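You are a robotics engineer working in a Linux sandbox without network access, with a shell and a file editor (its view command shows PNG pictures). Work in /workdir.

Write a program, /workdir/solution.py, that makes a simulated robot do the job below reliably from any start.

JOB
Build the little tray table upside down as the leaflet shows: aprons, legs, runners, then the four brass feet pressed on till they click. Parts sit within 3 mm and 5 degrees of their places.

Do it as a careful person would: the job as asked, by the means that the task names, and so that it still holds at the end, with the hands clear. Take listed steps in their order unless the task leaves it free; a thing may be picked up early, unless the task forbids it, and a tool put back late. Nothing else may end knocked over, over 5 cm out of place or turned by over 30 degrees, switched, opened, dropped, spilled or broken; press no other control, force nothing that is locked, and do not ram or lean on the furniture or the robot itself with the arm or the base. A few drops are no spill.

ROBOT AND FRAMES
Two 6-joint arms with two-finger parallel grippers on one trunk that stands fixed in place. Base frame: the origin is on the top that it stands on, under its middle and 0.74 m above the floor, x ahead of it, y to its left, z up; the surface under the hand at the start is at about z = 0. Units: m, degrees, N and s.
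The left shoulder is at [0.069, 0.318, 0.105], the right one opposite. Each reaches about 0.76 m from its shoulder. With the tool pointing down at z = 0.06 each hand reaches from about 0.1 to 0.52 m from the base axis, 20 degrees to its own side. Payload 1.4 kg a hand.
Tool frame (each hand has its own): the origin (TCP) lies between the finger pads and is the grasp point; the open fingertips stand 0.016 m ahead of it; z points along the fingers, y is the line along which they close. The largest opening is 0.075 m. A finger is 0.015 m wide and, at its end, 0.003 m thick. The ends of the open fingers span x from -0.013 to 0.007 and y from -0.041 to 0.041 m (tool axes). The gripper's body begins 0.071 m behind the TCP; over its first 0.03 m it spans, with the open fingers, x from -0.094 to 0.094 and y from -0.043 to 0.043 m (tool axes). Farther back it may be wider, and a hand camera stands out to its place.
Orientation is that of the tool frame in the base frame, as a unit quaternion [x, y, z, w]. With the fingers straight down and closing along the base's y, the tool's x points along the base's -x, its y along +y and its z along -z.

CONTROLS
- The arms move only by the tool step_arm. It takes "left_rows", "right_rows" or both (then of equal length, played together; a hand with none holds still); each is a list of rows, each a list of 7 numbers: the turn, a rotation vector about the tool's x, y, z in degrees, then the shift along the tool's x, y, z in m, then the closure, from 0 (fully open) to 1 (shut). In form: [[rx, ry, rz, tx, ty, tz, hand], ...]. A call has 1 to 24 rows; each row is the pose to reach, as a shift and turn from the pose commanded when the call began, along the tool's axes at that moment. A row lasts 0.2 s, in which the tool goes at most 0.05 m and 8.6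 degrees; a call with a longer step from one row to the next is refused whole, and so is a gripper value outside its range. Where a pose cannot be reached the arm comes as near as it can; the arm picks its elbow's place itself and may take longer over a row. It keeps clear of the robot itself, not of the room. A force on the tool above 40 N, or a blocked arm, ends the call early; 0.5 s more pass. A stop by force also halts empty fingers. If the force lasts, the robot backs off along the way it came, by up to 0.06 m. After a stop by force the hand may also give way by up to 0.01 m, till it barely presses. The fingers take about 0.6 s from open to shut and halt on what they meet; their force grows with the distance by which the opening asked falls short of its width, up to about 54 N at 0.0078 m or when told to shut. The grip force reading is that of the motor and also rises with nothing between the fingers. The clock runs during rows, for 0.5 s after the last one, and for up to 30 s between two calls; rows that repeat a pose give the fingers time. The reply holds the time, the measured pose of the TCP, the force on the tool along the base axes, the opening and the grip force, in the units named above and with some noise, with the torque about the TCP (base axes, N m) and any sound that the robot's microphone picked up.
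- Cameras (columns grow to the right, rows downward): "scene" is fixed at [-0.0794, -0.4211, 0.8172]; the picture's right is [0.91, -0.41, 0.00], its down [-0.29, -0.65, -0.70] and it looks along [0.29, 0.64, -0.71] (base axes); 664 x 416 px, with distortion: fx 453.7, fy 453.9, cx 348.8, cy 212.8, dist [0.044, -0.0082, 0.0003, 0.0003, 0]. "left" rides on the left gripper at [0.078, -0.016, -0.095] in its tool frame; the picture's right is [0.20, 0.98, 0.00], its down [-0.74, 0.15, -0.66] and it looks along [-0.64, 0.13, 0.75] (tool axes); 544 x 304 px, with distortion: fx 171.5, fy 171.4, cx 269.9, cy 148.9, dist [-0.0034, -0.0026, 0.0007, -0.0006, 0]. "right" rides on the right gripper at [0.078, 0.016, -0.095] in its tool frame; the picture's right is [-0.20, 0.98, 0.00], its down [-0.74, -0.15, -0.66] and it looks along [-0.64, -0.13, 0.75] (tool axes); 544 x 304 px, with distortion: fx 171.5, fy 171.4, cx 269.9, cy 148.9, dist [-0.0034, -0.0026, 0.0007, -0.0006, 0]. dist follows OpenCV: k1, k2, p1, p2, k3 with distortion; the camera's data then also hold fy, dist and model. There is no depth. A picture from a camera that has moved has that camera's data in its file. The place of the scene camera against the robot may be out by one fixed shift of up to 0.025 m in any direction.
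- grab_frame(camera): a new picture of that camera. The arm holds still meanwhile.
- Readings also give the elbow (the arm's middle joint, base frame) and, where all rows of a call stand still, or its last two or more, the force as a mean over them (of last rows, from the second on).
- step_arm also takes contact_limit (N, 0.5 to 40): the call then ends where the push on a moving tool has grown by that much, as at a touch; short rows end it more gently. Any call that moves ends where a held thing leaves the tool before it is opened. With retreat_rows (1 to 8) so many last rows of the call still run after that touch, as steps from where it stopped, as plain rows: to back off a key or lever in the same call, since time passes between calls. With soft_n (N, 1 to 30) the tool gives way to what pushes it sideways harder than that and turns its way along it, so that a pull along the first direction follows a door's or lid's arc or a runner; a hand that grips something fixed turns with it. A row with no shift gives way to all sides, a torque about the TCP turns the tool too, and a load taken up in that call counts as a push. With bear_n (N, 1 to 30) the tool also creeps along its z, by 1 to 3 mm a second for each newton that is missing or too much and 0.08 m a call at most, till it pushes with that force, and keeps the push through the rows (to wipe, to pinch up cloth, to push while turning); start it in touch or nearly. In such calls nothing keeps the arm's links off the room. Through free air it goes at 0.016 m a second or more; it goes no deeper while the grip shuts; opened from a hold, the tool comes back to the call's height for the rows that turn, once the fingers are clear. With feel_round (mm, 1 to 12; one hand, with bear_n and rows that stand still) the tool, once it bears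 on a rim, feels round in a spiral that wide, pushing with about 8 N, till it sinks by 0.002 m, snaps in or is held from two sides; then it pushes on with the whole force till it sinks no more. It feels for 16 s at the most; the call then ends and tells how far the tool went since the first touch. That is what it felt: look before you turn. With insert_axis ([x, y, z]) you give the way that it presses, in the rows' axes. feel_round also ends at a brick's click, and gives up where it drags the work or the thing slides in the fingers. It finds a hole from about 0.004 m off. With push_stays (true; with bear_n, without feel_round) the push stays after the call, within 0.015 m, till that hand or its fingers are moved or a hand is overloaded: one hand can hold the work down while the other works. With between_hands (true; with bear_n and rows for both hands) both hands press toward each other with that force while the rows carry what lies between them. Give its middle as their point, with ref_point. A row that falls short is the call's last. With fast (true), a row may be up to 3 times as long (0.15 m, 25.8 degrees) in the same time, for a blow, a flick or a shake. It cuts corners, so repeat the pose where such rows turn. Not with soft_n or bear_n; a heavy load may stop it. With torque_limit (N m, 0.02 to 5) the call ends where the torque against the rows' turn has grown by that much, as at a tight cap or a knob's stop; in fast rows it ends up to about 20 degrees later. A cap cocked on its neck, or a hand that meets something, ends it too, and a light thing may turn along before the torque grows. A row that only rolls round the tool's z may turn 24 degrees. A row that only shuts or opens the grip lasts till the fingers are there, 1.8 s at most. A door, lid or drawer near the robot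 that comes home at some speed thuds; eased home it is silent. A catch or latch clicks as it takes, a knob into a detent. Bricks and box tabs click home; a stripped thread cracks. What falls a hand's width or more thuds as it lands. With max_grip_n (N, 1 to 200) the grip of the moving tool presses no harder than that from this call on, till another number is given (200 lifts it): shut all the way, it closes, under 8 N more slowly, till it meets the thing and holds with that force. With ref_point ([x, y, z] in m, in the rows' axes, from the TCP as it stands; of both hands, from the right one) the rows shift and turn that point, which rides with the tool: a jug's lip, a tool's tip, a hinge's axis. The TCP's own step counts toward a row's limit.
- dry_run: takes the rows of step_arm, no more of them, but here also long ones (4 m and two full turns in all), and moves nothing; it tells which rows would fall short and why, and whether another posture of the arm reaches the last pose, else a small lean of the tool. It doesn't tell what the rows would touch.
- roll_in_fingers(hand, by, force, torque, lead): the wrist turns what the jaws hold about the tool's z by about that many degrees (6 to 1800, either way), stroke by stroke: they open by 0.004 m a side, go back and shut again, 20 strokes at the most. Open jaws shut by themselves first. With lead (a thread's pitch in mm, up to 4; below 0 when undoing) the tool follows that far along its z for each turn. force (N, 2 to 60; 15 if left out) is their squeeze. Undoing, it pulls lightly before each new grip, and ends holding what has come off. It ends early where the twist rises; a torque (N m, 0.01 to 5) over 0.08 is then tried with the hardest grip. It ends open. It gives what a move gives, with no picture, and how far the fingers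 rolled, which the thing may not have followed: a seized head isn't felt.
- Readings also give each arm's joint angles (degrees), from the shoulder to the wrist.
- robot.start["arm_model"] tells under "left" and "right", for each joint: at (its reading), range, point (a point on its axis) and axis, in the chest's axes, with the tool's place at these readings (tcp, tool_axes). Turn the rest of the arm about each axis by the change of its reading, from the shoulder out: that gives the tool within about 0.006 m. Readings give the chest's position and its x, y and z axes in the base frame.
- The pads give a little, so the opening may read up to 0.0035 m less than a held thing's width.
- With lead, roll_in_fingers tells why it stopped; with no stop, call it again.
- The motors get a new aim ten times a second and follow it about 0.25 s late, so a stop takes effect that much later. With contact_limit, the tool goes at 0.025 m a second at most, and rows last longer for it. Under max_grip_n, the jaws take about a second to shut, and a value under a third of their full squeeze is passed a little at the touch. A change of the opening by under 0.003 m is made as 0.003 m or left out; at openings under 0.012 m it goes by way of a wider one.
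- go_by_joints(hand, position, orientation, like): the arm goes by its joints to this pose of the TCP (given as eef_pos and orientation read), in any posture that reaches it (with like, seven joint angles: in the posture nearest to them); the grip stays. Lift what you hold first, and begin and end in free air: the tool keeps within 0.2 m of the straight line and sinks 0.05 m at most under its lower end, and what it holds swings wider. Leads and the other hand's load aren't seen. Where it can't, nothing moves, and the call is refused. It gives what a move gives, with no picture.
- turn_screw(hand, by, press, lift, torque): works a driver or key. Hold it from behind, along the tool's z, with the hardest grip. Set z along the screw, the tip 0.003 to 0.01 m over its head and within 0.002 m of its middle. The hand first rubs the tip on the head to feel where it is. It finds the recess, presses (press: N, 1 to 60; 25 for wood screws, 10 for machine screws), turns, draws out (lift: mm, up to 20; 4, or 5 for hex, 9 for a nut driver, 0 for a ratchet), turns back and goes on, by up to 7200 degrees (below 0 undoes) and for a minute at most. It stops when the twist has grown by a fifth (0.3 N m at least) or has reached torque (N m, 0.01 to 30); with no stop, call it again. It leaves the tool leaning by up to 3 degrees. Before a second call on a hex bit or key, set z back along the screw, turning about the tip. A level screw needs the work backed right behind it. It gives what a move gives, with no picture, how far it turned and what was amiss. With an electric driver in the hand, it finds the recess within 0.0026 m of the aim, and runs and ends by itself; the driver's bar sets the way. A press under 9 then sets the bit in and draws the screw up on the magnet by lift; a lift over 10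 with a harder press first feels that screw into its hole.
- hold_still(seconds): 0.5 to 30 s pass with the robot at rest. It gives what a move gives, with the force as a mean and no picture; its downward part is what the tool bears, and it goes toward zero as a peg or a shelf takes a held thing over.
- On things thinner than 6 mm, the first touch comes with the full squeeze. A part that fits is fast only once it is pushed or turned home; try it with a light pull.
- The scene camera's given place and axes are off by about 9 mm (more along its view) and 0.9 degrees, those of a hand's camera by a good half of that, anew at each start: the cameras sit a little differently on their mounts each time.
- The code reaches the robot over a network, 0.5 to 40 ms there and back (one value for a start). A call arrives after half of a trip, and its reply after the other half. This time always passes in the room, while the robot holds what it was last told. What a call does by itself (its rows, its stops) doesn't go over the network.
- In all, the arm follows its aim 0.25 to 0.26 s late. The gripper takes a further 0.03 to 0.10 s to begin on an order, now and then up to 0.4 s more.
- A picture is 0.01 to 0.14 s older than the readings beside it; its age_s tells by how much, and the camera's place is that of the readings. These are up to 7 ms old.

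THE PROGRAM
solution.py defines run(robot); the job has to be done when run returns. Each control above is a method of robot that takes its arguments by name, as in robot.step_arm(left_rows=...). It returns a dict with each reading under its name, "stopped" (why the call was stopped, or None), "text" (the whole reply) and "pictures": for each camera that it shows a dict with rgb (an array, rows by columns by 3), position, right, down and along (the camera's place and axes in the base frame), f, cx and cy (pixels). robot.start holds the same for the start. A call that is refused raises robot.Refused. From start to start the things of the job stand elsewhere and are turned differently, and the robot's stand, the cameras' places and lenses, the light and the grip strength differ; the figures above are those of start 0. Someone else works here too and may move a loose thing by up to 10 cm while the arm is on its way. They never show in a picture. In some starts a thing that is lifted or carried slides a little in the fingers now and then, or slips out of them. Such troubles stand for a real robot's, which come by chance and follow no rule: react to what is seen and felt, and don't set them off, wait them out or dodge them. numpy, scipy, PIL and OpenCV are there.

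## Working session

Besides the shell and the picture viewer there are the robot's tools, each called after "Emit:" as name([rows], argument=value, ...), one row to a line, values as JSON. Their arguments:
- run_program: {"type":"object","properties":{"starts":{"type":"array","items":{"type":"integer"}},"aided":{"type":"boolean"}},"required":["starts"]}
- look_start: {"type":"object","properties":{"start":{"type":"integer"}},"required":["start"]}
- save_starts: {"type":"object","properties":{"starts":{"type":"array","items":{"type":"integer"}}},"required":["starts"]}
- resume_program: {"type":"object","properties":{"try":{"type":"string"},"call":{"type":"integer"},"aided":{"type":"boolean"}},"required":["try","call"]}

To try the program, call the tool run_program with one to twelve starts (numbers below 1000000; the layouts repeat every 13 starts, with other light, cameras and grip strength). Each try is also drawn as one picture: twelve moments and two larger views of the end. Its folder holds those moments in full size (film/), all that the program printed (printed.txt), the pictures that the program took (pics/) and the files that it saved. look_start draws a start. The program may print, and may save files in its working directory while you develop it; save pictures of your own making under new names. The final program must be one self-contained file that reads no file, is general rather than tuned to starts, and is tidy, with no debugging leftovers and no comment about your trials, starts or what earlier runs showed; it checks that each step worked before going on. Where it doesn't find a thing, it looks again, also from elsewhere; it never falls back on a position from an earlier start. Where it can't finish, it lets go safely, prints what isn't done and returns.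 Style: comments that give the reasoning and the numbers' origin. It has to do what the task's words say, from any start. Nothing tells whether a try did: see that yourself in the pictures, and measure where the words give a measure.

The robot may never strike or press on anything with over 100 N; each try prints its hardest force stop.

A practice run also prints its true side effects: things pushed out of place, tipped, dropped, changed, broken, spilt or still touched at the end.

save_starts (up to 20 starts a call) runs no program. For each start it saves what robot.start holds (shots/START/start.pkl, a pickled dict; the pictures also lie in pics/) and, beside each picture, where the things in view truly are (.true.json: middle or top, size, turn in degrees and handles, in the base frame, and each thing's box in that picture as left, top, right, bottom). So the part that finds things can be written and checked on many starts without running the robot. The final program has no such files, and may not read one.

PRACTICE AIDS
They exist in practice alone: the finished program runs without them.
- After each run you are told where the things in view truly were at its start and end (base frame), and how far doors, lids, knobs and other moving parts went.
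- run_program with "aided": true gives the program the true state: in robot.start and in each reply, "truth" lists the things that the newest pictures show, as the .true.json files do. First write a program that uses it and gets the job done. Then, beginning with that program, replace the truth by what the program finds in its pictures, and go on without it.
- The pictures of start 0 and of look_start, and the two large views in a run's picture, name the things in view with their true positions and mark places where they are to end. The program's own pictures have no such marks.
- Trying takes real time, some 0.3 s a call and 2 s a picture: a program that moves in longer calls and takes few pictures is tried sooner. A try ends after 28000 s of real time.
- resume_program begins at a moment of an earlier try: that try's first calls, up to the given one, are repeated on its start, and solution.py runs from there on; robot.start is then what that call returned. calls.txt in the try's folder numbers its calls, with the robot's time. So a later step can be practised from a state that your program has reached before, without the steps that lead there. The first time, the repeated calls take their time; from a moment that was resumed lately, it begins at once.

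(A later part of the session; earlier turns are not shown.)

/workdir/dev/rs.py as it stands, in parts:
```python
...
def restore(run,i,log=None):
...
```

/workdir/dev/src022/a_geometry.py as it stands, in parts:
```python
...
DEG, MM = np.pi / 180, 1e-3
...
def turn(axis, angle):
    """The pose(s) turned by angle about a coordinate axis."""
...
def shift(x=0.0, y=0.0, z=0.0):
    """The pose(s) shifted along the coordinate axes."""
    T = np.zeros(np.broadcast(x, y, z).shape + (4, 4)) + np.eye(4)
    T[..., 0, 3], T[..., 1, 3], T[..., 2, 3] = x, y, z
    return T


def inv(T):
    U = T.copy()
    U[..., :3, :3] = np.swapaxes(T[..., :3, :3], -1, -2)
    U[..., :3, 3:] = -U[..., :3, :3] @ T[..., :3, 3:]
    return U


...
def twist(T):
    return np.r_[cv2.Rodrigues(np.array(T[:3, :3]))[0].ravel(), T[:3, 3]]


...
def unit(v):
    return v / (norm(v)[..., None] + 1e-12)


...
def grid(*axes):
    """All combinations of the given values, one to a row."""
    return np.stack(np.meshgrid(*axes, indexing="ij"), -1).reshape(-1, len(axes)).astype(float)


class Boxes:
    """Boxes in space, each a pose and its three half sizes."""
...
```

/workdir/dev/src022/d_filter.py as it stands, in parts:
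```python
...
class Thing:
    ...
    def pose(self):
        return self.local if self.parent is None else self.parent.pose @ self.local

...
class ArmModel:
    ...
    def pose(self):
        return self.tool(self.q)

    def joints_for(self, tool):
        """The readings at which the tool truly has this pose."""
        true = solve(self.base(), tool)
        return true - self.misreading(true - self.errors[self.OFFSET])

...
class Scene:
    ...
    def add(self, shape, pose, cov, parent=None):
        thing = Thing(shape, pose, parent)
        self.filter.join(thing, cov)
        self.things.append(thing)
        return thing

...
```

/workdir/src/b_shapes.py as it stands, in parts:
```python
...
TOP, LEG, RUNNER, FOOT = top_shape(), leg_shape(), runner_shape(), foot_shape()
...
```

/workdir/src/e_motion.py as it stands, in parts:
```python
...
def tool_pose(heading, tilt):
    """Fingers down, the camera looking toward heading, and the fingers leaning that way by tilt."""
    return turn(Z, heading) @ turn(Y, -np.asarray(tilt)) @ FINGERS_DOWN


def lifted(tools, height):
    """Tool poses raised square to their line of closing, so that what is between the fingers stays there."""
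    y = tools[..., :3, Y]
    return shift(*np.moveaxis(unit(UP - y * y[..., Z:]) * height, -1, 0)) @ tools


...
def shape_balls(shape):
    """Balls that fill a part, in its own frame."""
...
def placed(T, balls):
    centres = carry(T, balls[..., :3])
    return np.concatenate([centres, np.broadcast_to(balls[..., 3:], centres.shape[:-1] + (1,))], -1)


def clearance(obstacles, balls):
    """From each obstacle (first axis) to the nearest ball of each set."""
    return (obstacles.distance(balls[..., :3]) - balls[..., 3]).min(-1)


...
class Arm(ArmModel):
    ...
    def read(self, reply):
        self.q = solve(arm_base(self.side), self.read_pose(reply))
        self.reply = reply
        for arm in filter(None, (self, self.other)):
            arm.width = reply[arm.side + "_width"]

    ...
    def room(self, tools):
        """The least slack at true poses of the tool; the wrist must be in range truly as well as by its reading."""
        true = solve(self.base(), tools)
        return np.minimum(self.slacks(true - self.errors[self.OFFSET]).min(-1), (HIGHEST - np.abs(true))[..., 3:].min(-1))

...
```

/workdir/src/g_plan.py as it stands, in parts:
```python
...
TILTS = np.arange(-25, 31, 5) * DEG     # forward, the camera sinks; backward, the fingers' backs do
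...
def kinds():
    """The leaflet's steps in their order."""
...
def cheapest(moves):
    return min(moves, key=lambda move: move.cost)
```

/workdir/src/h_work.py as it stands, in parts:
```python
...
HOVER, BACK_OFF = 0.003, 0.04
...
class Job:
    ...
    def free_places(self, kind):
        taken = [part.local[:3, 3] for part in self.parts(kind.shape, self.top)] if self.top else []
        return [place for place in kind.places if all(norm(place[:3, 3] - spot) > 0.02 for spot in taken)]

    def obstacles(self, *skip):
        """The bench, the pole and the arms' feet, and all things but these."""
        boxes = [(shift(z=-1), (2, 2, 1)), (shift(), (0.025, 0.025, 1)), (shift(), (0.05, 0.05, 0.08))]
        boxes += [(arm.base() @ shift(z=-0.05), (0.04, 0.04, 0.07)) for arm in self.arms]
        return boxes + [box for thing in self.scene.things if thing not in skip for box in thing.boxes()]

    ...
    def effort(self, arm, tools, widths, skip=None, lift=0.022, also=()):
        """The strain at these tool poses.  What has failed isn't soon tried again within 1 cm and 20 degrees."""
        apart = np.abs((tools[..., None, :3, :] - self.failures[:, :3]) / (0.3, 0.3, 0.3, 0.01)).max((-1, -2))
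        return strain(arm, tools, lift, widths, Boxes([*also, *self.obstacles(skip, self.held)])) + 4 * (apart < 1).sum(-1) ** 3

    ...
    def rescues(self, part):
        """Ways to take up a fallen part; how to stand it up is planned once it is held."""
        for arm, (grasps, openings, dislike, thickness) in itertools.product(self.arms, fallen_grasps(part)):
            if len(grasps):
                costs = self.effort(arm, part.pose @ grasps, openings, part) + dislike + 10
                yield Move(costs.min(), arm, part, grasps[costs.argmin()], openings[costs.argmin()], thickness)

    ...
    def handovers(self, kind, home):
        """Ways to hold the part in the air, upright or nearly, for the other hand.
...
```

```bash
cd /workdir/dev; W=230 ./S 025_start70 | head -90; cat pf.py
```

```text
  84  154.2 found runner [210.47 423.93   9.4 ] [-0.6   0.12  9.98] 0.7 0.79 83.98 False
  84  154.2 found runner [155.26 -38.01  12.18] [-0.79  3.96  9.15] 0.71 0.7 71.11 False
  84  154.2 TRUTH foot runner [0.171, -0.036, 0.018] 26 err [ 0. -0. -0.] tilt 25 
  84  154.2 MOVE long apron right  [ 388.28 -166.51    4.64] [ 0. 66. 11.] final 1.41 [  0.    -5.     0.    43.39   0.   -28.96] 16.0
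 109  225.5 MOVE long apron right  [ 343.51 -166.45    4.34] [  0. -66.  11.] final 1.74 [  0.   -15.     0.    46.14   0.   -29.51] 16.0
 142  280.5 MOVE short apron right  [ 252.99 -165.33    4.89] [-108.    0.   11.] final 3.71 [  0.    -5.     0.     1.39   0.   -28.96] 16.0
 167  320.2 MOVE short apron left  [ 298.25 -165.99    4.81] [108.   0.  11.] final 5.55 [ 31.26   0.   177.27  -5.47  -0.   -29.59] 16.0
 200  381.9 MOVE leg left  [362.36 339.43   4.84] [ 82. -66.  11.] final 0.06 [  0.    5.    0.   -0.    0.  -73.5] 30.0
 226  431.6 MOVE leg left  [362.8  410.17   5.02] [-82.  66.  11.] final 0.22 [  0.    0.    0.   -0.    0.  -73.5] 30.0
 240  457.6 DROPPED leg 4 30 [406.04 279.77 135.57]
 241  458.6 SETBACK slipped (injected)
 323  634.5 fallen leg [346. 342.  26.] 74/0.56 74/0.56 74/0.57 74/0.56 56/0.42 55/0.42 56/0.43 55/0.42
 323  634.5 found leg [390.28 343.8   44.17] [ 0.13  9.54 -3.  ] 0.57 0.75 74.23 False
 323  634.5 TRUTH forked leg [0.347, 0.341, 0.027] 108 err [ 1. -0. -0.] tilt 107 
 323  634.5 TRUTH foot runner [0.173, -0.028, 0.014] 26 err [-0. -0. -1.] tilt 25 
 323  634.5 MOVE leg left  [390.28 343.88  44.08]   21.83 [ 90.73  90.73 -52.38  -0.     6.93 -16.  ] 34.0
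 336  686.4 MOVE leg left held [389.72 344.43  81.17] [209.5  549.36  18.84]  48.11 [ 90.78  90.72 -52.66  -0.12   6.65 -15.78] 0.0
 340  699.8 put [ 0.69 -0.32  0.25  0.66  7.24 -1.71]
 341  704.0 put [-0.53  0.32  0.06  0.49 -1.48  0.13]
 424  884.8 fallen leg [260. 524.  11.] 70/0.57 71/0.57 71/0.58 70/0.57 71/0.57 71/0.58 71/0.57 70/0.57
 424  884.8 found leg [211.83 549.74  16.76] [  0.01 -10.    -0.23] 0.58 0.76 70.73 False
 438  945.4 fallen foot [440. 528.  11.] 12/0.72 9/0.55 10/0.56 5/0.32 8/0.48 8/0.49 7/0.42 9/0.58
 438  945.4 TRUTH forked leg [0.272, 0.52, 0.016] 92 err [ 2.  1. -1.] tilt 91 
 438  945.4 TRUTH foot runner [0.173, -0.028, 0.014] 26 err [-1.  0.  0.] tilt 25 
 438  945.4 MOVE leg left  [211.86 549.56  16.8 ]   16.91 [-69.28 -69.28 -69.28  -0.    -8.   -20.  ] 34.0
 449  976.7 MOVE leg left held [211.14 550.04  53.89] [209.34 549.09  18.84]  47.86 [-69.31 -69.22 -69.13  -0.22  -7.64 -20.28] 0.0
 452  987.8 put [ 0.43  0.04  0.24 -0.75 -6.98 -1.69]
 453  991.9 put [ 0.34  0.04  0.11 -1.04  0.55  0.03]
 536 1165.0 fallen leg [258. 524.  11.] 60/0.56 60/0.56 62/0.58 59/0.55 60/0.56 60/0.57 61/0.57 59/0.56
 536 1165.0 found leg [209.37 550.05  16.98] [ 0.2  10.   -0.22] 0.58 0.75 61.57 False
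 536 1165.0 TRUTH forked leg [0.27, 0.52, 0.016] 92 err [ 1.  1. -0.] tilt 92 
 536 1165.0 TRUTH foot runner [0.173, -0.028, 0.014] 26 err [-0.  0. -1.] tilt 25 
 536 1165.0 MOVE leg left  [209.21 549.97  17.42]   16.88 [ 69.28 -69.28  69.28  -0.     8.   -20.  ] 34.0
 547 1211.6 MOVE leg left held [209.7  549.99  53.46] [209.28 548.99  18.84]  47.87 [ 69.31 -69.51  69.48   0.12   7.74 -19.29] 0.0
 550 1222.2 put [-0.46 -0.11  0.17  0.33  7.7  -0.9 ]
 551 1226.3 put [-0.36 -0.    0.13  1.38 -0.77 -0.88]
 634 1406.7 fallen leg [256. 526.  11.] 73/0.58 74/0.58 75/0.59 75/0.59 75/0.59 75/0.59 74/0.59 74/0.59
 634 1406.7 found leg [209.72 550.74  16.7 ] [ 0.07 10.   -0.2 ] 0.59 0.77 74.85 False
 634 1406.7 TRUTH forked leg [0.27, 0.521, 0.016] 92 err [ 2. -0. -1.] tilt 91 
 634 1406.7 TRUTH foot runner [0.173, -0.028, 0.014] 26 err [-0. -0. -0.] tilt 25 
 634 1406.7 MOVE leg left  [209.78 550.55  16.68]   16.92 [ 69.28 -69.28  69.28  -0.     8.   -20.  ] 34.0
 647 1456.6 MOVE leg left held [209.05 549.65  53.59] [209.34 549.09  18.84]  47.9 [ 69.41 -69.36  69.47   0.34   7.33 -19.74] 0.0
 650 1467.7 put [-0.19  0.01  0.07  0.54  8.14 -2.  ]
 651 1471.8 put [-0.08 -0.01  0.41  1.63 -0.56 -0.08]
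 734 1644.6 fallen leg [254. 526.  11.] 69/0.60 67/0.58 67/0.58 67/0.59 67/0.59 67/0.58 67/0.58 68/0.59
 734 1644.6 found leg [208.94 551.12  16.52] [ 0.12 10.   -0.2 ] 0.6 0.75 68.86 False
 734 1644.6 TRUTH forked leg [0.27, 0.521, 0.016] 92 err [ 2.  1. -1.] tilt 91 
 734 1644.6 TRUTH foot runner [0.173, -0.028, 0.014] 26 err [-0. -0. -1.] tilt 25 
 734 1644.6 MOVE leg left  [208.9  551.24  16.37]   16.94 [ 69.28 -69.28  69.28  -0.     8.   -20.  ] 34.0
 745 1691.3 MOVE leg left held [208.03 551.09  54.01] [209.38 549.17  18.84]  47.87 [ 69.41 -69.28  69.41   0.25   7.88 -19.35] 0.0
 748 1701.8 put [-0.42 -0.2   0.12  0.81  8.3  -0.82]
 749 1705.9 put [-0.14  0.02  0.27  1.24 -0.04 -1.09]
 833 1886.5 fallen leg [256. 526.  11.] 0/0.00 0/0.00 0/0.00 0/0.00 0/0.00 0/0.00 0/0.00 0/0.00
 843 1932.2 fallen leg [236. 500.  11.] 57/0.52 56/0.52 56/0.51 57/0.52 56/0.52 56/0.51 56/0.52 57/0.52
 843 1932.2 found leg [188.91 524.4   16.33] [ 0.1  10.   -0.23] 0.52 0.54 56.94 False
 855 1987.2 fallen foot [440. 530.  11.] 10/0.72 7/0.46 6/0.39 4/0.31 8/0.54 6/0.43 5/0.36 7/0.51
 855 1987.2 TRUTH forked leg [0.252, 0.498, 0.016] 92 err [ 1.  0. -1.] tilt 91 
 855 1987.2 TRUTH foot runner [0.173, -0.028, 0.014] 26 err [ 0.  0. -1.] tilt 25 
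 855 1987.2 TRUTH forked leg [0.269, 0.521, 0.016] 92 err [-16. -23.  -1.] tilt 91 MISSED
 855 1987.2 GIVEN UP
# plans for fallen parts, with moves taken as done
from pl import *
rng=np.random.default_rng(int(sys.argv[1]))
def drop(J,kind,part):
    sh=kind.shape;home=part.pose[:3,3].copy()
    for _ in range(500):
        u=rng.uniform(0,1.1);c=home*(1-u)+J.top.pose[:3,3]*u+rng.normal(0,.04,3)
        R={LEG:turn(Y,np.pi/2)@turn(Z,rng.integers(2)*np.pi/2),FOOT:turn(Y,rng.choice([1,2])*np.pi/2)}.get(sh,turn(X,rng.choice([-1,1])*np.pi/2))
        P=shift(c[0],c[1])@turn(Z,rng.uniform(0,7))@R@inv(sh.middle);g=float(J.scene.ground(P@sh.middle))
        P[2,3]+=g-carry(P,sh.sharp[:,0])[:,2].min();B=shape_balls(sh).copy();B[:,3]/=1.25
        for dz in ((0,) if sh is FOOT or g>.01 else (0,.008,.01)):
            if clearance(Boxes(J.obstacles(part)[1:]),placed(shift(z=dz)@P,B)).min()>0 and min(norm((a.base()-P@sh.middle)[:2,3]) for a in J.arms)<.47:part.local=shift(z=dz)@P;return
def apply(J,kind,m):
    p=m.part
    if m.follow:m.arm.held=None;p.parent=None;p.local=m.goal;m=m.follow
    if p.parent is None:
        p.parent=m.arm;p.local=inv(m.grasp);m.arm.held=p;m.arm.q=m.arm.joints_for(m.tools[0]);m.arm.width=m.thickness
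        J.regrasp=abs(m.grasp[Z,Y])>.1 or m.grasp[Z,Z]>-np.cos(32*DEG);J.release=m.opening;return
    m.arm.held=None;J.regrasp=False;p.local=m.goal;p.parent=J.top if m.final else None
    if not m.final and m.goal[2,2]<.999 and p.shape is FOOT:
        t=np.arccos(m.goal[2,2])/DEG;c=(m.goal@FOOT.middle)[:3,3];g=float(J.scene.ground(m.goal))
        t=0 if t<52 else 90 if t<126 else 180
        p.local=shift(c[0],c[1],g+(.009 if t==90 else .0065))@turn(Z,np.arctan2(m.goal[1,2],m.goal[0,2]))@turn(Y,t*DEG)@inv(FOOT.middle)
runs=RUNS('015')
for run in rng.permutation(runs)[:int(sys.argv[2])]:
    J=cached(run)
    for kind in J.kinds:
        parts=J.parts(kind.shape,None);n=rng.integers(len(parts)) if parts else 0
        for i,(p,place) in enumerate(zip(parts,kind.places[rng.permutation(len(kind.places))])):
            if i==n:
                drop(J,kind,p);out=[];t=time.time();c=(inv(J.top.pose)@p.pose@p.shape.middle)[:3,3];w=(p.pose@p.shape.middle)[:3,3]
                others=[q for q in parts[i+1:]];ok=False
                for k in range(10):
                    loose=[J.held or p]
                    m=min(J.moves(kind,loose),key=lambda m:m.cost)
                    if m.cost==np.inf:out.append('STUCK');break
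                    T=m.tools[0];what='take' if not J.held else 'IN' if m.final else 'hand' if m.follow else 'put%.0f'%(np.arccos(min(1,m.goal[2,2]))/DEG)
                    out.append('%s %s c%.0f t%.0f'%(what,m.arm.side[0],m.cost,np.arccos(-T[2,2])/DEG)+(' '+str((m.goal[:3,3]*1e3).round().astype(int)) if m.follow else ''))
                    apply(J,kind,m)
                    if what=='IN':ok=True;break
                print(run[-2:],kind.shape.name,(w*1e3).round().astype(int),'on top' if (np.abs(c[:2])<(.13,.095)).all() else '','|'.join(out),'cpu %.0f'%(time.time()-t),flush=True)
                for a in J.arms:a.held=None
                J.regrasp=False
                if ok:continue
            p.local=J.free_places(kind)[0];p.parent=J.top
```

```bash
cd /workdir; cat src/e_motion.py
```

```text
# -------------------------------------------------------------------------------------- motion

FULL_WIDTH, SHUT, FINGERTIP = 0.075, 0.004, 0.016
# How far a joint may stand from its aim before its motor overcomes the friction.
STICTION = np.array([0.2, 0.33, 0.5, 0.4, 0.35, 0.3]) * DEG
STIFFNESS = np.array([80, 80, 80, 10, 10, 10])      # N m/rad: force readings against how far the joints give


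class Trouble(Exception):
    """A step didn't work."""


def tool_pose(heading, tilt):
    """Fingers down, the camera looking toward heading, and the fingers leaning that way by tilt."""
    return turn(Z, heading) @ turn(Y, -np.asarray(tilt)) @ FINGERS_DOWN


def lifted(tools, height):
    """Tool poses raised square to their line of closing, so that what is between the fingers stays there."""
    y = tools[..., :3, Y]
    return shift(*np.moveaxis(unit(UP - y * y[..., Z:]) * height, -1, 0)) @ tools


def gripper_balls():
    """Balls (centre and radius, tool frame) that fill the gripper's body, its camera and the shut fingers."""
    body = [(x, y, z, 22) for x, z in ((-76, -72), (-72, -85), (-45, -85), (-15, -85)) for y in (-24, 0, 24)]
    body += [(x, y, -93, 22) for x in (15, 45, 74) for y in (-21, 21)]
    body += [(-44, 0, -130, 50), (20, 0, -130, 35), (80, 0, -118, 40)]
    fingers = []
    for z in (14.4, 8, 1, -7, -16, -27, -40, -56):
        radius = np.interp(z, (-48, -12, 16), (12, 4, 1.5))
        front, back = 6 - radius, np.interp(z, (-69, 16), (-83, -6)) + radius
        for x in np.linspace(front, back, 2 + int((front - back) / max(7, 2.5 * radius))):
            fingers += [(x, side * radius, z, radius) for side in (1, -1)]
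    for_each_width = np.outer([0] * len(body) + [0.5, -0.5] * (len(fingers) // 2), (0, 1, 0, 0))
    return np.array(body + fingers) * MM, for_each_width


GRIPPER_BALLS, GRIPPER_OPENING = gripper_balls()


def shape_balls(shape):
    """Balls that fill a part, in its own frame."""
    balls = []
    for centre, half in shape.boxes:
        radius = min(half)
        axes = [np.linspace(radius - h, h - radius, 1 + int(np.ceil((h - radius) / 0.007))) for h in half]
        balls += [(*point, 1.2 * radius) for point in carry(centre, grid(*axes))]
    return np.array(balls)


def placed(T, balls):
    centres = carry(T, balls[..., :3])
    return np.concatenate([centres, np.broadcast_to(balls[..., 3:], centres.shape[:-1] + (1,))], -1)


def clearance(obstacles, balls):
    """From each obstacle (first axis) to the nearest ball of each set."""
    return (obstacles.distance(balls[..., :3]) - balls[..., 3]).min(-1)


LINK_BALLS = {1: np.array([(0, 0, z, 0.045) for z in (0.13, 0.2, 0.264)]),
              2: np.array([(x, 0, 0.06, 0.04) for x in (0.06, 0.12, 0.18, 0.245)]),
              3: np.array([(0, 0, -0.05, 0.045)])}


# The robot stops short where these balls of the gripper would meet its columns, their foot plates
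# or the pole, each taken as a rod with a radius (mapped with dry_run, good to about 1 cm).
GUARDS = np.array([(-23, 0, -47, 82), (92, 0, -85, 34)]) * MM
TRUNK = Boxes([(shift(0.06, y), (0, 0, 0.095)) for y in (0.3, -0.3)]
              + [(shift(0.07, y), (0, 0.082, 0.061)) for y in (0.3, -0.3)] + [(shift(), (0, 0, 0.2))])
TRUNK_RADII = np.array([0.044, 0.044, 0, 0, 0.03])


def straight(start, goal, count):
    """So many poses along the straight way from start to goal, the goal included."""
    change = twist(inv(start) @ goal)
    return np.array([start @ delta(change * (k + 1) / count) for k in range(count)])


class Arm(ArmModel):
    """One arm: what it was last told, what it reads, and the ways to move it."""

    def __init__(self, robot, side):
        self.robot, self.side, self.closure, self.snapped = robot, side, 0.0, False
        self.held = self.other = None
        super().__init__(side, inv(self.read_pose(robot.start)) @ camera_pose(robot.start["pictures"][side]))
        self.read(robot.start)
        self.aim = self.sent = self.q
        self.sent_known, self.refused = False, np.zeros((0, 6))
        self.lag, self.lag_looks = np.zeros(6), 0

    def read_pose(self, reply):
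        T = shift(*reply[self.side + "_eef_pos"])
        T[:3, :3] = Rotation.from_quat(reply[self.side + "_orientation"]).as_matrix()
        return T

    def read(self, reply):
        self.q = solve(arm_base(self.side), self.read_pose(reply))
        self.reply = reply
        for arm in filter(None, (self, self.other)):
            arm.width = reply[arm.side + "_width"]

    def commanded(self, q):
        return chain(arm_base(self.side), np.asarray(q))[-1]

    def rows(self, path, closure):
        """The rows of a call that runs through these joint aims."""
        changes = inv(self.commanded(self.sent)) @ self.commanded(path - self.lag)
        changes = [twist(T) / np.repeat([DEG, 1], 3) for T in changes]
        return {self.side + "_rows": [[*change.round(6).tolist(), float(closure)] for change in changes]}

    def play(self, path):
        """Run through these joint aims, one to a row.  Raises Trouble if the robot stops short."""
        for first in range(0, len(path), 20):       # 20 rows stay under half a turn
            aims = path[first:first + 20]
            self.read(self.robot.step_arm(**self.rows(aims, self.closure)))
            self.snapped |= any(sound in str(self.reply.get("heard")) for sound in ("snap", "click"))
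            self.aim, self.sent = aims[-1], aims[-1] - self.lag
            if self.reply["stopped"] or "out of reach" in self.reply["text"]:
                if not self.reply["stopped"]:
                    self.refused = np.vstack([self.refused, self.q])
                # A stop resets the commanded poses of both arms.
                self.aim = self.sent = self.q
                self.sent_known = self.other.sent_known = False
                raise Trouble(f"the {self.side} arm stopped short ({self.reply['stopped'] or 'out of reach'})")

    def learn_lag(self):
        """Settled in free air, the arm rests up to a millimetre off its aim, and much the same nearby."""
        self.lag_looks += 1
        self.lag = self.lag + np.clip(self.q - self.sent - self.lag, -3 * STICTION, 3 * STICTION) / (self.lag_looks + 0.3)

    def accepts(self, tool):
        """Close to the trunk, ask the robot whether it would go to this true pose, and remember a no."""
        q = self.joints_for(tool)
        if self.trunk_gaps(q).min() > 0.02:
            return True
        self.resync()
        above, inward = self.raised(q[0]), q + np.array([0, -0.4, 0.8, -0.4, 0, 0]) * DEG      # 3 mm to spare
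        path = np.vstack([np.linspace(self.aim, above, 8), np.linspace(above, inward, 8)])
        if "fall short" not in self.robot.dry_run(**self.rows(path, self.closure))["text"]:
            return True
        self.refused = np.vstack([self.refused, q])
        return False

    def resync(self):
        """Rows count from the commanded pose, which only an absolute move makes known."""
        if not self.sent_known:
            T = self.commanded(self.sent)
            self.read(self.robot.go_by_joints(hand=self.side, position=T[:3, 3].tolist(),
                                              orientation=Rotation.from_matrix(T[:3, :3]).as_quat().tolist(),
                                              like=self.reply[self.side + "_joint angles"]))
            self.sent_known = not self.reply["stopped"]

    def between(self, start, goal, stride):
        """Joint aims from start to goal, gently started and stopped, the tool going at most stride a row."""
        poses = self.commanded(np.linspace(start, goal, 9))
        steps = np.array([twist(inv(a) @ b) for a, b in zip(poses, poses[1:])])
        rows = 8 * max(norm(steps[:, 3:]).max() / stride, norm(steps[:, :3]).max() / (8 * DEG))
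        speed = np.r_[0.5, np.ones(max(0, int(np.ceil(rows)) - 1)), 0.5]
        return start + (goal - start) * (np.cumsum(speed) / speed.sum())[:, None]

    def glide(self, waypoints, stride=0.04):
        stops = [self.aim, *waypoints]
        self.play(np.vstack([self.between(a, b, stride) for a, b in zip(stops, stops[1:])]))

    def line(self, goal, stride=0.008):
        """Joint aims along the straight way from the present aim to a true pose of the tool."""
        start = self.tool(self.aim)
        change = twist(inv(start) @ goal)
        count = 1 + int(max(norm(change[3:]) / stride, norm(change[:3]) / (3 * DEG)))
        return np.array([self.joints_for(T) for T in straight(start, goal, count)])

    def shake(self, q):
        """A back-and-forth of each joint by its stiction, signed so that the fingertips move least."""
        frames = chain(arm_base(self.side), q)
        twists = adjoint(inv(frames[-1] @ shift(z=FINGERTIP))) @ joint_twists(frames)
        patterns = grid((1,), *[(1, -1)] * 5) * STICTION
        return patterns[norm(patterns @ twists[3:].T).argmin()]

    def settling(self, q, count=12):
        """A fading shake leaves each joint in the middle of its friction band: 0.4 mm off instead of 2."""
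        k = np.arange(count + 1)
        return q + self.shake(q) * (4 * (1 - k / count) * (-1.0) ** k)[:, None]

    def go(self, goal, stride=0.008, settle=False):
        path = self.line(goal, stride)
        if (self.slacks(path) < np.minimum(0, self.slacks(self.aim)) - 2 * DEG).any():
            raise Trouble("the way leaves the arm's range")
        self.play(np.vstack([path, self.settling(path[-1])]) if settle else path)

    def pressing(self, tool, point, newtons):
        """The joint aim that presses straight down on a point which the tool meets at this pose.

        Aiming lower would do it too, but the soft joints would then push aside nearly as hard.
        """
        q = self.joints_for(tool)
        twists = joint_twists(chain(self.base(), q + self.errors[self.OFFSET]))
        return q + twists.T @ np.r_[np.cross(point, -UP), -UP] * newtons / STIFFNESS

    def ease_to(self, aim):
        self.play(np.linspace(self.aim, aim, 6)[1:])

    def grip(self, width):
        self.closure = 1 - width / FULL_WIDTH
        self.play(np.array([self.sent + self.lag]))

    def trunk_gaps(self, q):
        return np.moveaxis(clearance(TRUNK, placed(self.commanded(q), GUARDS)), 0, -1) - TRUNK_RADII

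    def slacks(self, q):
        """How far joint aims keep from each limit, in rad; a gap of 1 cm counts as a degree.

        The limits are the joints' ends, the trunk, the swing axis under the wrist, and refused aims.
        """
        frames = chain(arm_base(self.side), q)
        gaps = np.concatenate([self.trunk_gaps(q) + 0.015, (inv(frames[0]) @ frames[-2])[..., X, 3:] - 0.04], -1)
        refused = np.abs(q[..., None, :] - self.refused).max(-1) - 3 * DEG
        return np.concatenate([q - LOWEST, HIGHEST - q, gaps * DEG / 0.01, refused], -1)

    def room(self, tools):
        """The least slack at true poses of the tool; the wrist must be in range truly as well as by its reading."""
        true = solve(self.base(), tools)
        return np.minimum(self.slacks(true - self.errors[self.OFFSET]).min(-1), (HIGHEST - np.abs(true))[..., 3:].min(-1))

    def leaning(self, tool):
        """This pose of the tool, its fingers leaning outward as far as the wrist needs to reach it."""
        out = tool[:3, 3] - self.base()[:3, 3]
        spot = shift(*tool[:3, 3]) @ turn(Z, np.arctan2(out[Y], out[X]))
        leans = spot @ turn(Y, -np.arange(0, 50) * DEG) @ inv(spot) @ tool
        room = self.room(leans)
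        return leans[np.minimum(room, 0).argmax()]

    def balls(self, q, width=None, load=True):
        """The balls of arm, gripper and held part in the base frame, for joint aims q (... x 6)."""
        frames = chain(self.base(), q + self.errors[self.OFFSET])
        balls = [placed(frames[k], LINK_BALLS[k]) for k in LINK_BALLS]
        opening = np.multiply.outer(self.width if width is None else width, GRIPPER_OPENING)
        balls.append(placed(frames[-1], GRIPPER_BALLS + opening))
        if self.held and load:
            balls.append(placed(frames[-1] @ self.held.local, shape_balls(self.held.shape)))
        return np.concatenate(balls, -2)

    def bulk(self, q):
        """Boxes for the other arm to keep away from.  The fingers count only while they hold something."""
        return [(shift(*ball[:3]), [0.9 * ball[3]] * 3) for ball in self.balls(q, load=False) if self.held or ball[3] > 0.02]

    def raised(self, swing):
        """Drawn in and high, where the arm is in nobody's way."""
        return np.r_[swing, np.array([-28, 105, 68, 0, 0]) * DEG]

    def route(self, goal, obstacles, rng, margin=0.025):
        """Waypoints to the joint aim goal that keep a margin, which may shrink toward tight ends."""
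        ends = np.array([self.aim, goal])
        tight, end_points = clearance(obstacles, self.balls(ends))[..., None], self.commanded(ends)[:, None, :3, 3]
        least = np.minimum(2 * DEG, self.slacks(ends).min(0)) - 0.2 * DEG

        def free(a, b):
            q = np.linspace(a, b, 3 + int(np.abs(b - a).max() / (2 * DEG)))
            away = norm(self.commanded(q)[:, :3, 3] - end_points)
            needed = np.minimum(margin, (tight - 0.002 + 0.15 * away).min(1))
            return (self.slacks(q) > least).all() and (clearance(obstacles, self.balls(q)) > needed).all()

        if free(*ends):
            return [goal]
        # Grow a tree from each end, mostly upward and inward, until the two see each other.
        trees = [[[ends[0]]], [[goal]]]
        for attempt in range(600):
            mine, other = trees[attempt % 2], trees[1 - attempt % 2]
            path = mine[rng.integers(len(mine))] if rng.random() < 0.5 else mine[0]
            toward = self.raised(path[-1][0]) + rng.normal(0, 1, 6) * (15, 20, 20, 20, 20, 50) * DEG
            step = (toward - path[-1]) * rng.uniform(0.15, 1)
            if attempt > 40 and rng.random() < 0.5:       # out of a tight spot by any short way
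                step = rng.normal(0, 8 * DEG, 6)
            node = np.clip(path[-1] + step, LOWEST + 3 * DEG, HIGHEST - 3 * DEG)
            if free(path[-1], node):
                mine.append(path + [node])
                for back in sorted(other, key=lambda p: np.abs(p[-1] - node).max())[:3]:
                    if free(node, back[-1]):
                        way = (mine[-1] + back[::-1])[::1 - 2 * (attempt % 2)]
                        k = 1
                        while k < len(way) - 1:
                            if free(way[k - 1], way[k + 1]):
                                del way[k]
                            else:
                                k += 1
                        return way[1:]
        raise Trouble("no free way")
```

```bash
cd /workdir/dev; cat > t.py <<'EOF'
from rs import *
import time
J=restore('025_start70',3)
print([(t.shape.name,type(t.parent).__name__,(t.pose[:3,3]*1e3).round()) for t in J.scene.things])
kind=J.kinds[2]
P=shift(.20921,.54997,.01742)
# lying leg: axis toward (260,524)
ax=unit(np.array([.258-.209,.524-.55,0]))
R=turn(Z,np.arctan2(ax[1],ax[0]))@turn(Y,np.pi/2)
leg=J.scene.add(LEG,P@R,np.eye(6)*1e-6)
leg=[t for t in J.scene.things if t.shape is LEG][-1]
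for m in J.rescues(leg):print('rescue',m.arm.side,m.cost,twist(inv(tool_pose(0,0))@m.grasp)*lib.SC)
m=cheapest(J.rescues(leg))
arm=m.arm;leg.parent=arm;leg.local=inv(m.grasp);arm.held=leg;arm.q=arm.joints_for(m.tools[0]);arm.width=.022;J.release=.034;J.regrasp=True
print(m.grasp.round(3))
pickle.dump(None,open('/dev/null','wb'))
t=time.time()
home={a:np.min([J.effort(a,J.top.pose@pl@kind.grasps,kind.openings,lift=kind.entry+HOVER)+kind.dislike for pl in J.free_places(kind)],(0,1)) for a in J.arms}
for a in J.arms:print(a.side,home[a].min())
H=list(J.handovers(kind,home[arm.other]));print(len(H),time.time()-t)
for h in H:print(round(h.cost,1),(h.goal[:3,3]*1e3).round())
# stages
part,giver,taker=leg,arm,arm.other
x, y, z, heading, dip = grid(np.arange(0.15, 0.46, 0.05), np.arange(-0.25, 0.26, 0.05), (0.06, 0.1, 0.14, 0.18),np.arange(0, 360, 15) * DEG, (0, 12 * DEG, 24 * DEG)).T
ahead = inv(part.local)[:3, Z]
goals = shift(x, y, z) @ turn(Z, heading) @ turn(Y, dip) @ turn(Z, -np.arctan2(ahead[Y], ahead[X]))
tools = goals @ inv(part.local)
r1,r2,r3=giver.room(tools), giver.room(tools @ shift(z=-BACK_OFF)),taker.room(lifted(goals[:, None] @ kind.grasps[:, len(TILTS) // 2], 0.03)).max(1)
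print(len(x),(r1>4*DEG).sum(),(r2>4*DEG).sum(),(r3>4*DEG).sum(),(np.min([r1,r2,r3],0)>4*DEG).sum(),(np.min([r1,r2,r3],0)>0).sum(), part.local[Y,Z])
u=np.min([r1,r2,r3],0)>4*DEG
print(np.c_[x,y,z,heading/DEG,dip/DEG][u])
EOF
time python3 t.py
```

```text
[('top', 'NoneType', array([280., 130.,   0.])), ('long apron', 'Thing', array([347., 129.,  11.])), ('long apron', 'Thing', array([215., 131.,  10.])), ('short apron', 'Thing', array([279.,  22.,  10.])), ('short apron', 'Thing', array([282., 237.,  11.])), ('leg', 'Thing', array([348., 211.,  11.])), ('basket', 'NoneType', array([ 294., -450.,    0.])), ('leaflet', 'NoneType', array([498.,  91.,   2.])), ('apron tray', 'NoneType', array([ 293., -165.,   -1.])), ('leg tray', 'NoneType', array([297., 444.,  -0.])), ('leg', 'NoneType', array([363., 479.,   5.])), ('leg', 'NoneType', array([364., 549.,   5.])), ('runner', 'NoneType', array([210., 424.,  10.])), ('runner', 'NoneType', array([156., -30.,   9.])), ('foot', 'NoneType', array([268., 363.,   5.])), ('foot', 'NoneType', array([456., 374.,  -1.])), ('foot', 'NoneType', array([463., 446.,  -1.])), ('foot', 'NoneType', array([439., 531.,  -1.]))]
rescue left 44.581872790058966 [-31.3011 -75.5675 -37.3032   9.4009  -9.4009 -75.8443]
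rescue left 16.8385119067556 [ -0. -90.  -0.   8.  -0. -20.]
rescue right inf [  0.     -35.       0.       4.5886   0.     -80.0532]
rescue right inf [171.6691  -0.     -54.127    4.5886  -0.     -13.4468]
[[ 0.    -0.     1.    -0.008]
 [-0.     1.     0.    -0.   ]
 [-1.    -0.     0.     0.02 ]
 [ 0.     0.     0.     1.   ]]
left 0.14868016614690457
right 0.28185058254531187
30 5.662359952926636
inf [ 300. -200.  100.]
inf [ 350. -200.  100.]
inf [ 250. -200.  100.]
inf [ 300. -200.  100.]
inf [250. -50. 100.]
inf [ 200. -200.  100.]
inf [250.  -0. 100.]
inf [ 300. -250.  100.]
inf [200.  -0. 100.]
inf [ 350. -150.  100.]
inf [ 200. -200.  100.]
inf [ 150. -100.  100.]
inf [ 300. -150.  100.]
inf [ 200. -150.  100.]
inf [ 250. -150.  100.]
inf [ 350. -150.  100.]
inf [150.  -0. 100.]
inf [150. -50. 100.]
inf [200.  -0. 100.]
inf [ 200. -150.  100.]
inf [300.  -0. 100.]
inf [200. -50. 100.]
inf [ 150. -150.  100.]
inf [150.  -0. 100.]
inf [200. -50. 100.]
inf [300.  50. 100.]
inf [ 250. -100.  140.]
inf [250.  50. 140.]
inf [ 300. -100.  140.]
inf [250. -50. 140.]
22176 4914 4128 1795 345 694 -1.2246467991473532e-16
[[  0.15  -0.2    0.06 240.    12.  ]
 [  0.15  -0.15   0.06 225.    24.  ]
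 [  0.15  -0.15   0.06 240.    12.  ]
 ...
 [  0.45  -0.1    0.06 270.    24.  ]
 [  0.45  -0.05   0.06 255.    24.  ]
 [  0.45  -0.05   0.06 270.    24.  ]]
real	0m9.748s
user	0m7.798s
sys	0m1.191s
```

```bash
cd /workdir/dev; cat >> t.py <<'EOF'
goals,tools=goals[u],tools[u];G=np.c_[x,y,z,heading/DEG,dip/DEG][u]
wide = [(pose, np.add(half, 0.012)) for pose, half in J.obstacles(part)] + [(shift(), (2, 2, 0.03))]
costs = J.effort(giver, tools, J.release, lift=0, also=wide) + (z / 0.05 + dip / 0.15)[u]
c2=clearance(Boxes(J.obstacles(part)), placed(goals, shape_balls(part.shape))).min(0)
costs[c2<.025]=np.inf
print((costs<np.inf).sum())
for k in np.argsort(costs)[:70]:
    if costs[k]==np.inf:break
    o=[]
    for mg in (None,0,.006,.012):
        bulk = [] if mg is None else [(pose, np.add(half, mg)) for pose, half in giver.bulk(giver.joints_for(tools[k]))]
        take = J.effort(taker, goals[k] @ kind.grasps, kind.openings, lift=0.05, also=bulk)
        o.append(take.min().round(1))
    print(G[k],costs[k].round(1),o)
EOF
time python3 t.py | tail -72
```

```text
 [  0.45  -0.05   0.06 270.    24.  ]]
81
[  0.3  -0.2   0.1 255.   24. ] 4.8 [np.float64(0.0), np.float64(1.4), np.float64(14.5), np.float64(inf)]
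[  0.35  -0.2    0.1  255.    24.  ] 4.8 [np.float64(0.0), np.float64(1.4), np.float64(11.2), np.float64(inf)]
[  0.25  -0.2    0.1  240.    24.  ] 4.8 [np.float64(0.1), np.float64(1.5), np.float64(inf), np.float64(inf)]
[  0.3  -0.2   0.1 240.   24. ] 4.9 [np.float64(0.0), np.float64(1.3), np.float64(18.1), np.float64(inf)]
[  0.25  -0.05   0.1  255.    24.  ] 4.9 [np.float64(0.0), np.float64(0.9), np.float64(13.2), np.float64(inf)]
[  0.2  -0.2   0.1 240.   24. ] 4.9 [np.float64(0.4), np.float64(2.0), np.float64(inf), np.float64(inf)]
[  0.25  -0.     0.1  255.    24.  ] 4.9 [np.float64(0.0), np.float64(0.8), np.float64(11.8), np.float64(inf)]
[  0.3   -0.25   0.1  240.    24.  ] 4.9 [np.float64(0.0), np.float64(1.5), np.float64(inf), np.float64(inf)]
[  0.2  -0.    0.1 300.   24. ] 4.9 [np.float64(0.0), np.float64(1.2), np.float64(19.4), np.float64(inf)]
[  0.35  -0.15   0.1  255.    24.  ] 5.0 [np.float64(0.0), np.float64(1.0), np.float64(9.0), np.float64(inf)]
[  0.2  -0.2   0.1 225.   24. ] 5.1 [np.float64(0.4), np.float64(2.4), np.float64(23.6), np.float64(inf)]
[  0.15  -0.1    0.1  270.    24.  ] 5.1 [np.float64(0.1), np.float64(1.4), np.float64(13.4), np.float64(inf)]
[  0.3   -0.15   0.1  240.    24.  ] 5.1 [np.float64(0.0), np.float64(1.1), np.float64(inf), np.float64(inf)]
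[  0.2   -0.15   0.1  240.    24.  ] 5.2 [np.float64(0.2), np.float64(1.7), np.float64(inf), np.float64(inf)]
[  0.25  -0.15   0.1  240.    24.  ] 5.2 [np.float64(0.0), np.float64(1.2), np.float64(inf), np.float64(inf)]
[  0.35  -0.15   0.1  240.    24.  ] 5.2 [np.float64(0.0), np.float64(1.1), np.float64(inf), np.float64(inf)]
[  0.15  -0.     0.1  270.    24.  ] 5.2 [np.float64(0.1), np.float64(1.1), np.float64(13.6), np.float64(inf)]
[  0.15  -0.05   0.1  270.    24.  ] 5.2 [np.float64(0.1), np.float64(1.1), np.float64(15.2), np.float64(inf)]
[  0.2  -0.    0.1 285.   24. ] 5.2 [np.float64(0.0), np.float64(1.0), np.float64(16.9), np.float64(inf)]
[  0.2   -0.15   0.1  225.    24.  ] 5.2 [np.float64(0.2), np.float64(1.6), np.float64(20.7), np.float64(inf)]
[  0.3  -0.    0.1 285.   24. ] 5.3 [np.float64(0.0), np.float64(0.9), np.float64(8.7), np.float64(inf)]
[  0.2   -0.05   0.1  285.    24.  ] 5.3 [np.float64(0.0), np.float64(1.1), np.float64(10.4), np.float64(inf)]
[  0.15  -0.15   0.1  240.    24.  ] 5.3 [np.float64(0.5), np.float64(2.5), np.float64(inf), np.float64(inf)]
[  0.15  -0.     0.1  285.    24.  ] 5.3 [np.float64(0.1), np.float64(1.2), np.float64(17.8), np.float64(inf)]
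[  0.2   -0.05   0.1  240.    24.  ] 5.6 [np.float64(0.0), np.float64(1.0), np.float64(18.1), np.float64(inf)]
[  0.3    0.05   0.1  285.    24.  ] 5.6 [np.float64(0.0), np.float64(0.9), np.float64(8.9), np.float64(inf)]
[  0.25  -0.1    0.14 255.    24.  ] 5.6 [np.float64(0.0), np.float64(1.0), np.float64(14.1), np.float64(inf)]
[  0.25   0.05   0.14 270.    24.  ] 5.6 [np.float64(0.0), np.float64(0.7), np.float64(9.4), np.float64(inf)]
[  0.3   -0.1    0.14 255.    24.  ] 5.6 [np.float64(0.0), np.float64(0.9), np.float64(14.1), np.float64(inf)]
[  0.25  -0.05   0.14 255.    24.  ] 5.6 [np.float64(0.0), np.float64(0.9), np.float64(13.1), np.float64(inf)]
[  0.25  -0.     0.14 270.    24.  ] 5.6 [np.float64(0.0), np.float64(0.8), np.float64(11.0), np.float64(inf)]
[  0.25  -0.05   0.14 270.    24.  ] 5.6 [np.float64(0.0), np.float64(0.9), np.float64(12.0), np.float64(inf)]
[  0.2   -0.15   0.14 240.    24.  ] 5.6 [np.float64(0.2), np.float64(1.5), np.float64(inf), np.float64(inf)]
[  0.2   -0.1    0.14 255.    24.  ] 5.6 [np.float64(0.1), np.float64(1.1), np.float64(15.2), np.float64(inf)]
[  0.3   -0.05   0.14 255.    24.  ] 5.6 [np.float64(0.0), np.float64(0.9), np.float64(13.0), np.float64(inf)]
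[  0.2   -0.1    0.14 240.    24.  ] 5.6 [np.float64(0.1), np.float64(1.1), np.float64(inf), np.float64(inf)]
[  0.2    0.05   0.14 270.    24.  ] 5.6 [np.float64(0.0), np.float64(0.8), np.float64(9.6), np.float64(inf)]
[  0.2   -0.     0.14 255.    24.  ] 5.6 [np.float64(0.0), np.float64(0.9), np.float64(11.4), np.float64(inf)]
[  0.2   -0.05   0.14 255.    24.  ] 5.6 [np.float64(0.0), np.float64(0.9), np.float64(13.0), np.float64(inf)]
[  0.25  -0.15   0.14 240.    24.  ] 5.7 [np.float64(0.1), np.float64(1.2), np.float64(inf), np.float64(inf)]
[  0.25  -0.     0.14 255.    24.  ] 5.7 [np.float64(0.0), np.float64(0.8), np.float64(11.4), np.float64(inf)]
[  0.2   -0.     0.14 270.    24.  ] 5.7 [np.float64(0.0), np.float64(0.8), np.float64(11.8), np.float64(inf)]
[  0.2   -0.05   0.14 270.    24.  ] 5.7 [np.float64(0.0), np.float64(0.9), np.float64(12.9), np.float64(inf)]
[  0.2    0.1    0.14 270.    24.  ] 5.7 [np.float64(0.0), np.float64(0.7), np.float64(8.1), np.float64(inf)]
[  0.2    0.05   0.14 255.    24.  ] 5.7 [np.float64(0.0), np.float64(0.8), np.float64(10.5), np.float64(inf)]
[  0.25   0.1    0.14 270.    24.  ] 5.7 [np.float64(0.0), np.float64(0.7), np.float64(8.4), np.float64(inf)]
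[  0.35  -0.05   0.14 255.    24.  ] 5.7 [np.float64(0.0), np.float64(0.9), np.float64(13.4), np.float64(inf)]
[  0.15  -0.15   0.1  255.    24.  ] 5.7 [np.float64(0.6), np.float64(2.2), np.float64(inf), np.float64(inf)]
[  0.2   -0.05   0.14 240.    24.  ] 5.7 [np.float64(0.0), np.float64(1.0), np.float64(16.9), np.float64(inf)]
[  0.15  -0.1    0.14 240.    24.  ] 5.7 [np.float64(0.2), np.float64(1.4), np.float64(21.0), np.float64(inf)]
[  0.2    0.05   0.14 285.    24.  ] 5.7 [np.float64(0.0), np.float64(1.0), np.float64(13.7), np.float64(inf)]
[  0.25  -0.1    0.14 240.    24.  ] 5.7 [np.float64(0.0), np.float64(1.0), np.float64(inf), np.float64(inf)]
[  0.15  -0.15   0.1  225.    24.  ] 5.8 [np.float64(0.5), np.float64(2.4), np.float64(19.8), np.float64(inf)]
[  0.3   -0.15   0.14 240.    24.  ] 5.8 [np.float64(0.0), np.float64(1.0), np.float64(inf), np.float64(inf)]
[  0.15   0.05   0.14 255.    24.  ] 5.8 [np.float64(0.1), np.float64(1.1), np.float64(10.8), np.float64(inf)]
[  0.15  -0.1    0.14 255.    24.  ] 5.8 [np.float64(0.2), np.float64(1.3), np.float64(17.3), np.float64(inf)]
[  0.25   0.15   0.1  270.    24.  ] 5.8 [np.float64(0.0), np.float64(0.7), np.float64(8.5), np.float64(inf)]
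[  0.15  -0.     0.14 240.    24.  ] 5.8 [np.float64(0.2), np.float64(1.2), np.float64(15.4), np.float64(inf)]
[  0.15  -0.05   0.14 240.    24.  ] 5.8 [np.float64(0.2), np.float64(1.1), np.float64(16.5), np.float64(inf)]
[  0.15  -0.     0.14 255.    24.  ] 5.9 [np.float64(0.1), np.float64(1.1), np.float64(12.3), np.float64(inf)]
[  0.15  -0.05   0.14 255.    24.  ] 5.9 [np.float64(0.1), np.float64(1.1), np.float64(14.1), np.float64(inf)]
[  0.15  -0.1    0.14 225.    24.  ] 5.9 [np.float64(0.2), np.float64(1.4), np.float64(15.9), np.float64(inf)]
[  0.3   -0.1    0.14 240.    24.  ] 6.0 [np.float64(0.0), np.float64(1.0), np.float64(inf), np.float64(inf)]
[  0.3   -0.     0.14 255.    24.  ] 6.0 [np.float64(0.0), np.float64(0.8), np.float64(12.4), np.float64(inf)]
[  0.15  -0.     0.14 270.    24.  ] 6.0 [np.float64(0.1), np.float64(1.0), np.float64(13.0), np.float64(inf)]
[  0.25  -0.05   0.14 240.    24.  ] 6.0 [np.float64(0.0), np.float64(1.0), np.float64(18.8), np.float64(inf)]
[  0.15  -0.1    0.1  285.    24.  ] 6.0 [np.float64(0.1), np.float64(1.4), np.float64(24.9), np.float64(inf)]
[  0.15  -0.05   0.14 270.    24.  ] 6.0 [np.float64(0.1), np.float64(1.0), np.float64(14.0), np.float64(inf)]
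[  0.35  -0.     0.14 255.    24.  ] 6.0 [np.float64(0.0), np.float64(0.9), np.float64(13.2), np.float64(inf)]
[  0.3   -0.05   0.1  270.    24.  ] 6.0 [np.float64(0.0), np.float64(0.9), np.float64(9.0), np.float64(inf)]
real	0m38.251s
user	0m34.878s
sys	0m3.308s
```

```bash
cd /workdir/dev; grep -n -A22 "def handovers" src022/h_work.py | cut -c1-170; cat > t2.tmp <<'EOF'
for k in np.argsort(costs)[:30:2]:
    o=[]
    for f in (lambda h:.012,lambda h:.012 if h>.018 else .003,lambda h:.012 if h>.018 else .0,lambda h:min(.012,h/3),lambda h:min(.012,h/4),lambda h:min(.012,h/5)):
        bulk = [(pose, np.add(half, f(half[0]))) for pose, half in giver.bulk(giver.joints_for(tools[k]))]
        take = J.effort(taker, goals[k] @ kind.grasps, kind.openings, lift=0.05, also=bulk)
        o.append(float(take.min().round(1)))
    print(G[k],costs[k].round(1),o)
EOF
python3 - <<'EOF'
s=open('t.py').read();s=s[:s.index('for k in np.argsort(costs)[:70]')]+open('t2.tmp').read();s=s.replace("H=list(J.handovers(kind,home[arm.other]))","H=[]");open('t.py','w').write(s)
EOF
time python3 t.py | tail -16
```

```text
348:    def handovers(self, kind, home):
349-        """Ways to hold the part in the air, upright or nearly, for the other hand.  A foot has no room for two."""
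350-        part, giver, taker = self.held, self.held.parent, self.held.parent.other
351-        x, y, z, heading, dip = grid(np.arange(0.15, 0.46, 0.05), np.arange(-0.25, 0.26, 0.05), (0.06, 0.1, 0.14, 0.18),
352-                                     np.arange(0, 360, 15) * DEG, (0, 12 * DEG, 24 * DEG)).T
353-        ahead = inv(part.local)[:3, Z]
354-        goals = shift(x, y, z) @ turn(Z, heading) @ turn(Y, dip) @ turn(Z, -np.arctan2(ahead[Y], ahead[X]))
355-        tools = goals @ inv(part.local)
356-        room = np.min([giver.room(tools), giver.room(tools @ shift(z=-BACK_OFF)),
357-                       taker.room(lifted(goals[:, None] @ kind.grasps[:, len(TILTS) // 2], 0.03)).max(1)], 0)
358-        usable = (room > 4 * DEG) & (kind.shape is not FOOT)
359-        goals, tools = goals[usable], tools[usable]
360-        costs = self.effort(giver, tools, self.release, lift=0, also=[(shift(), (2, 2, 0.03))]) + (z / 0.05 + dip / 0.15)[usable]
361-        costs[clearance(Boxes(self.obstacles(part)), placed(goals, shape_balls(part.shape))).min(0) < 0.025] = np.inf
362-        for k in [k for k in np.argsort(costs)[:30] if costs[k] < np.inf]:
363-            bulk = [(pose, np.add(half, 0.012)) for pose, half in giver.bulk(giver.joints_for(tools[k]))]
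364-            take = self.effort(taker, goals[k] @ kind.grasps, kind.openings, lift=0.05, also=bulk) + kind.dislike + np.minimum(home, 15)
365-            at = np.unravel_index(take.argmin(), take.shape)
366-            follow = Move(0, taker, part, kind.grasps[at], kind.openings[at[1]], kind.thickness, goals[k])
367-            yield Move(costs[k] + take[at], giver, part, inv(part.local), None, None, goals[k], follow=follow)
368-
369-    def landings(self):
370-        """Ways to put down a part that is held awkwardly, anywhere near its arm and with the hand at any slant.
81
[  0.3  -0.2   0.1 255.   24. ] 4.8 [inf, 5.0, 1.5, 2.2, 1.9, 1.8]
[  0.25  -0.2    0.1  240.    24.  ] 4.8 [inf, 6.3, 2.4, 2.5, 2.2, 2.0]
[  0.25  -0.05   0.1  255.    24.  ] 4.9 [inf, 3.6, 1.2, 1.6, 1.4, 1.3]
[  0.25  -0.     0.1  255.    24.  ] 4.9 [inf, 3.3, 1.1, 1.5, 1.3, 1.2]
[  0.2  -0.    0.1 300.   24. ] 4.9 [inf, 5.5, 2.1, 2.3, 2.0, 1.8]
[  0.2  -0.2   0.1 225.   24. ] 5.1 [inf, 7.8, 4.8, 4.0, 3.5, 3.2]
[  0.3   -0.15   0.1  240.    24.  ] 5.1 [inf, 5.7, 2.0, 2.0, 1.7, 1.6]
[  0.25  -0.15   0.1  240.    24.  ] 5.2 [inf, 5.4, 2.1, 2.1, 1.8, 1.7]
[  0.15  -0.     0.1  270.    24.  ] 5.2 [inf, 3.5, 1.3, 1.8, 1.6, 1.5]
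[  0.2  -0.    0.1 285.   24. ] 5.2 [inf, 4.2, 1.2, 1.7, 1.5, 1.4]
[  0.3  -0.    0.1 285.   24. ] 5.3 [inf, 3.4, 1.0, 1.5, 1.3, 1.2]
[  0.15  -0.15   0.1  240.    24.  ] 5.3 [inf, 7.6, 4.6, 4.3, 3.9, 3.6]
[  0.2   -0.05   0.1  240.    24.  ] 5.6 [inf, 4.3, 1.5, 1.9, 1.6, 1.5]
[  0.25  -0.1    0.14 255.    24.  ] 5.6 [inf, 3.7, 1.2, 1.7, 1.4, 1.3]
[  0.3   -0.1    0.14 255.    24.  ] 5.6 [inf, 3.7, 1.2, 1.6, 1.4, 1.3]
real	0m19.863s
user	0m18.134s
sys	0m1.574s
```

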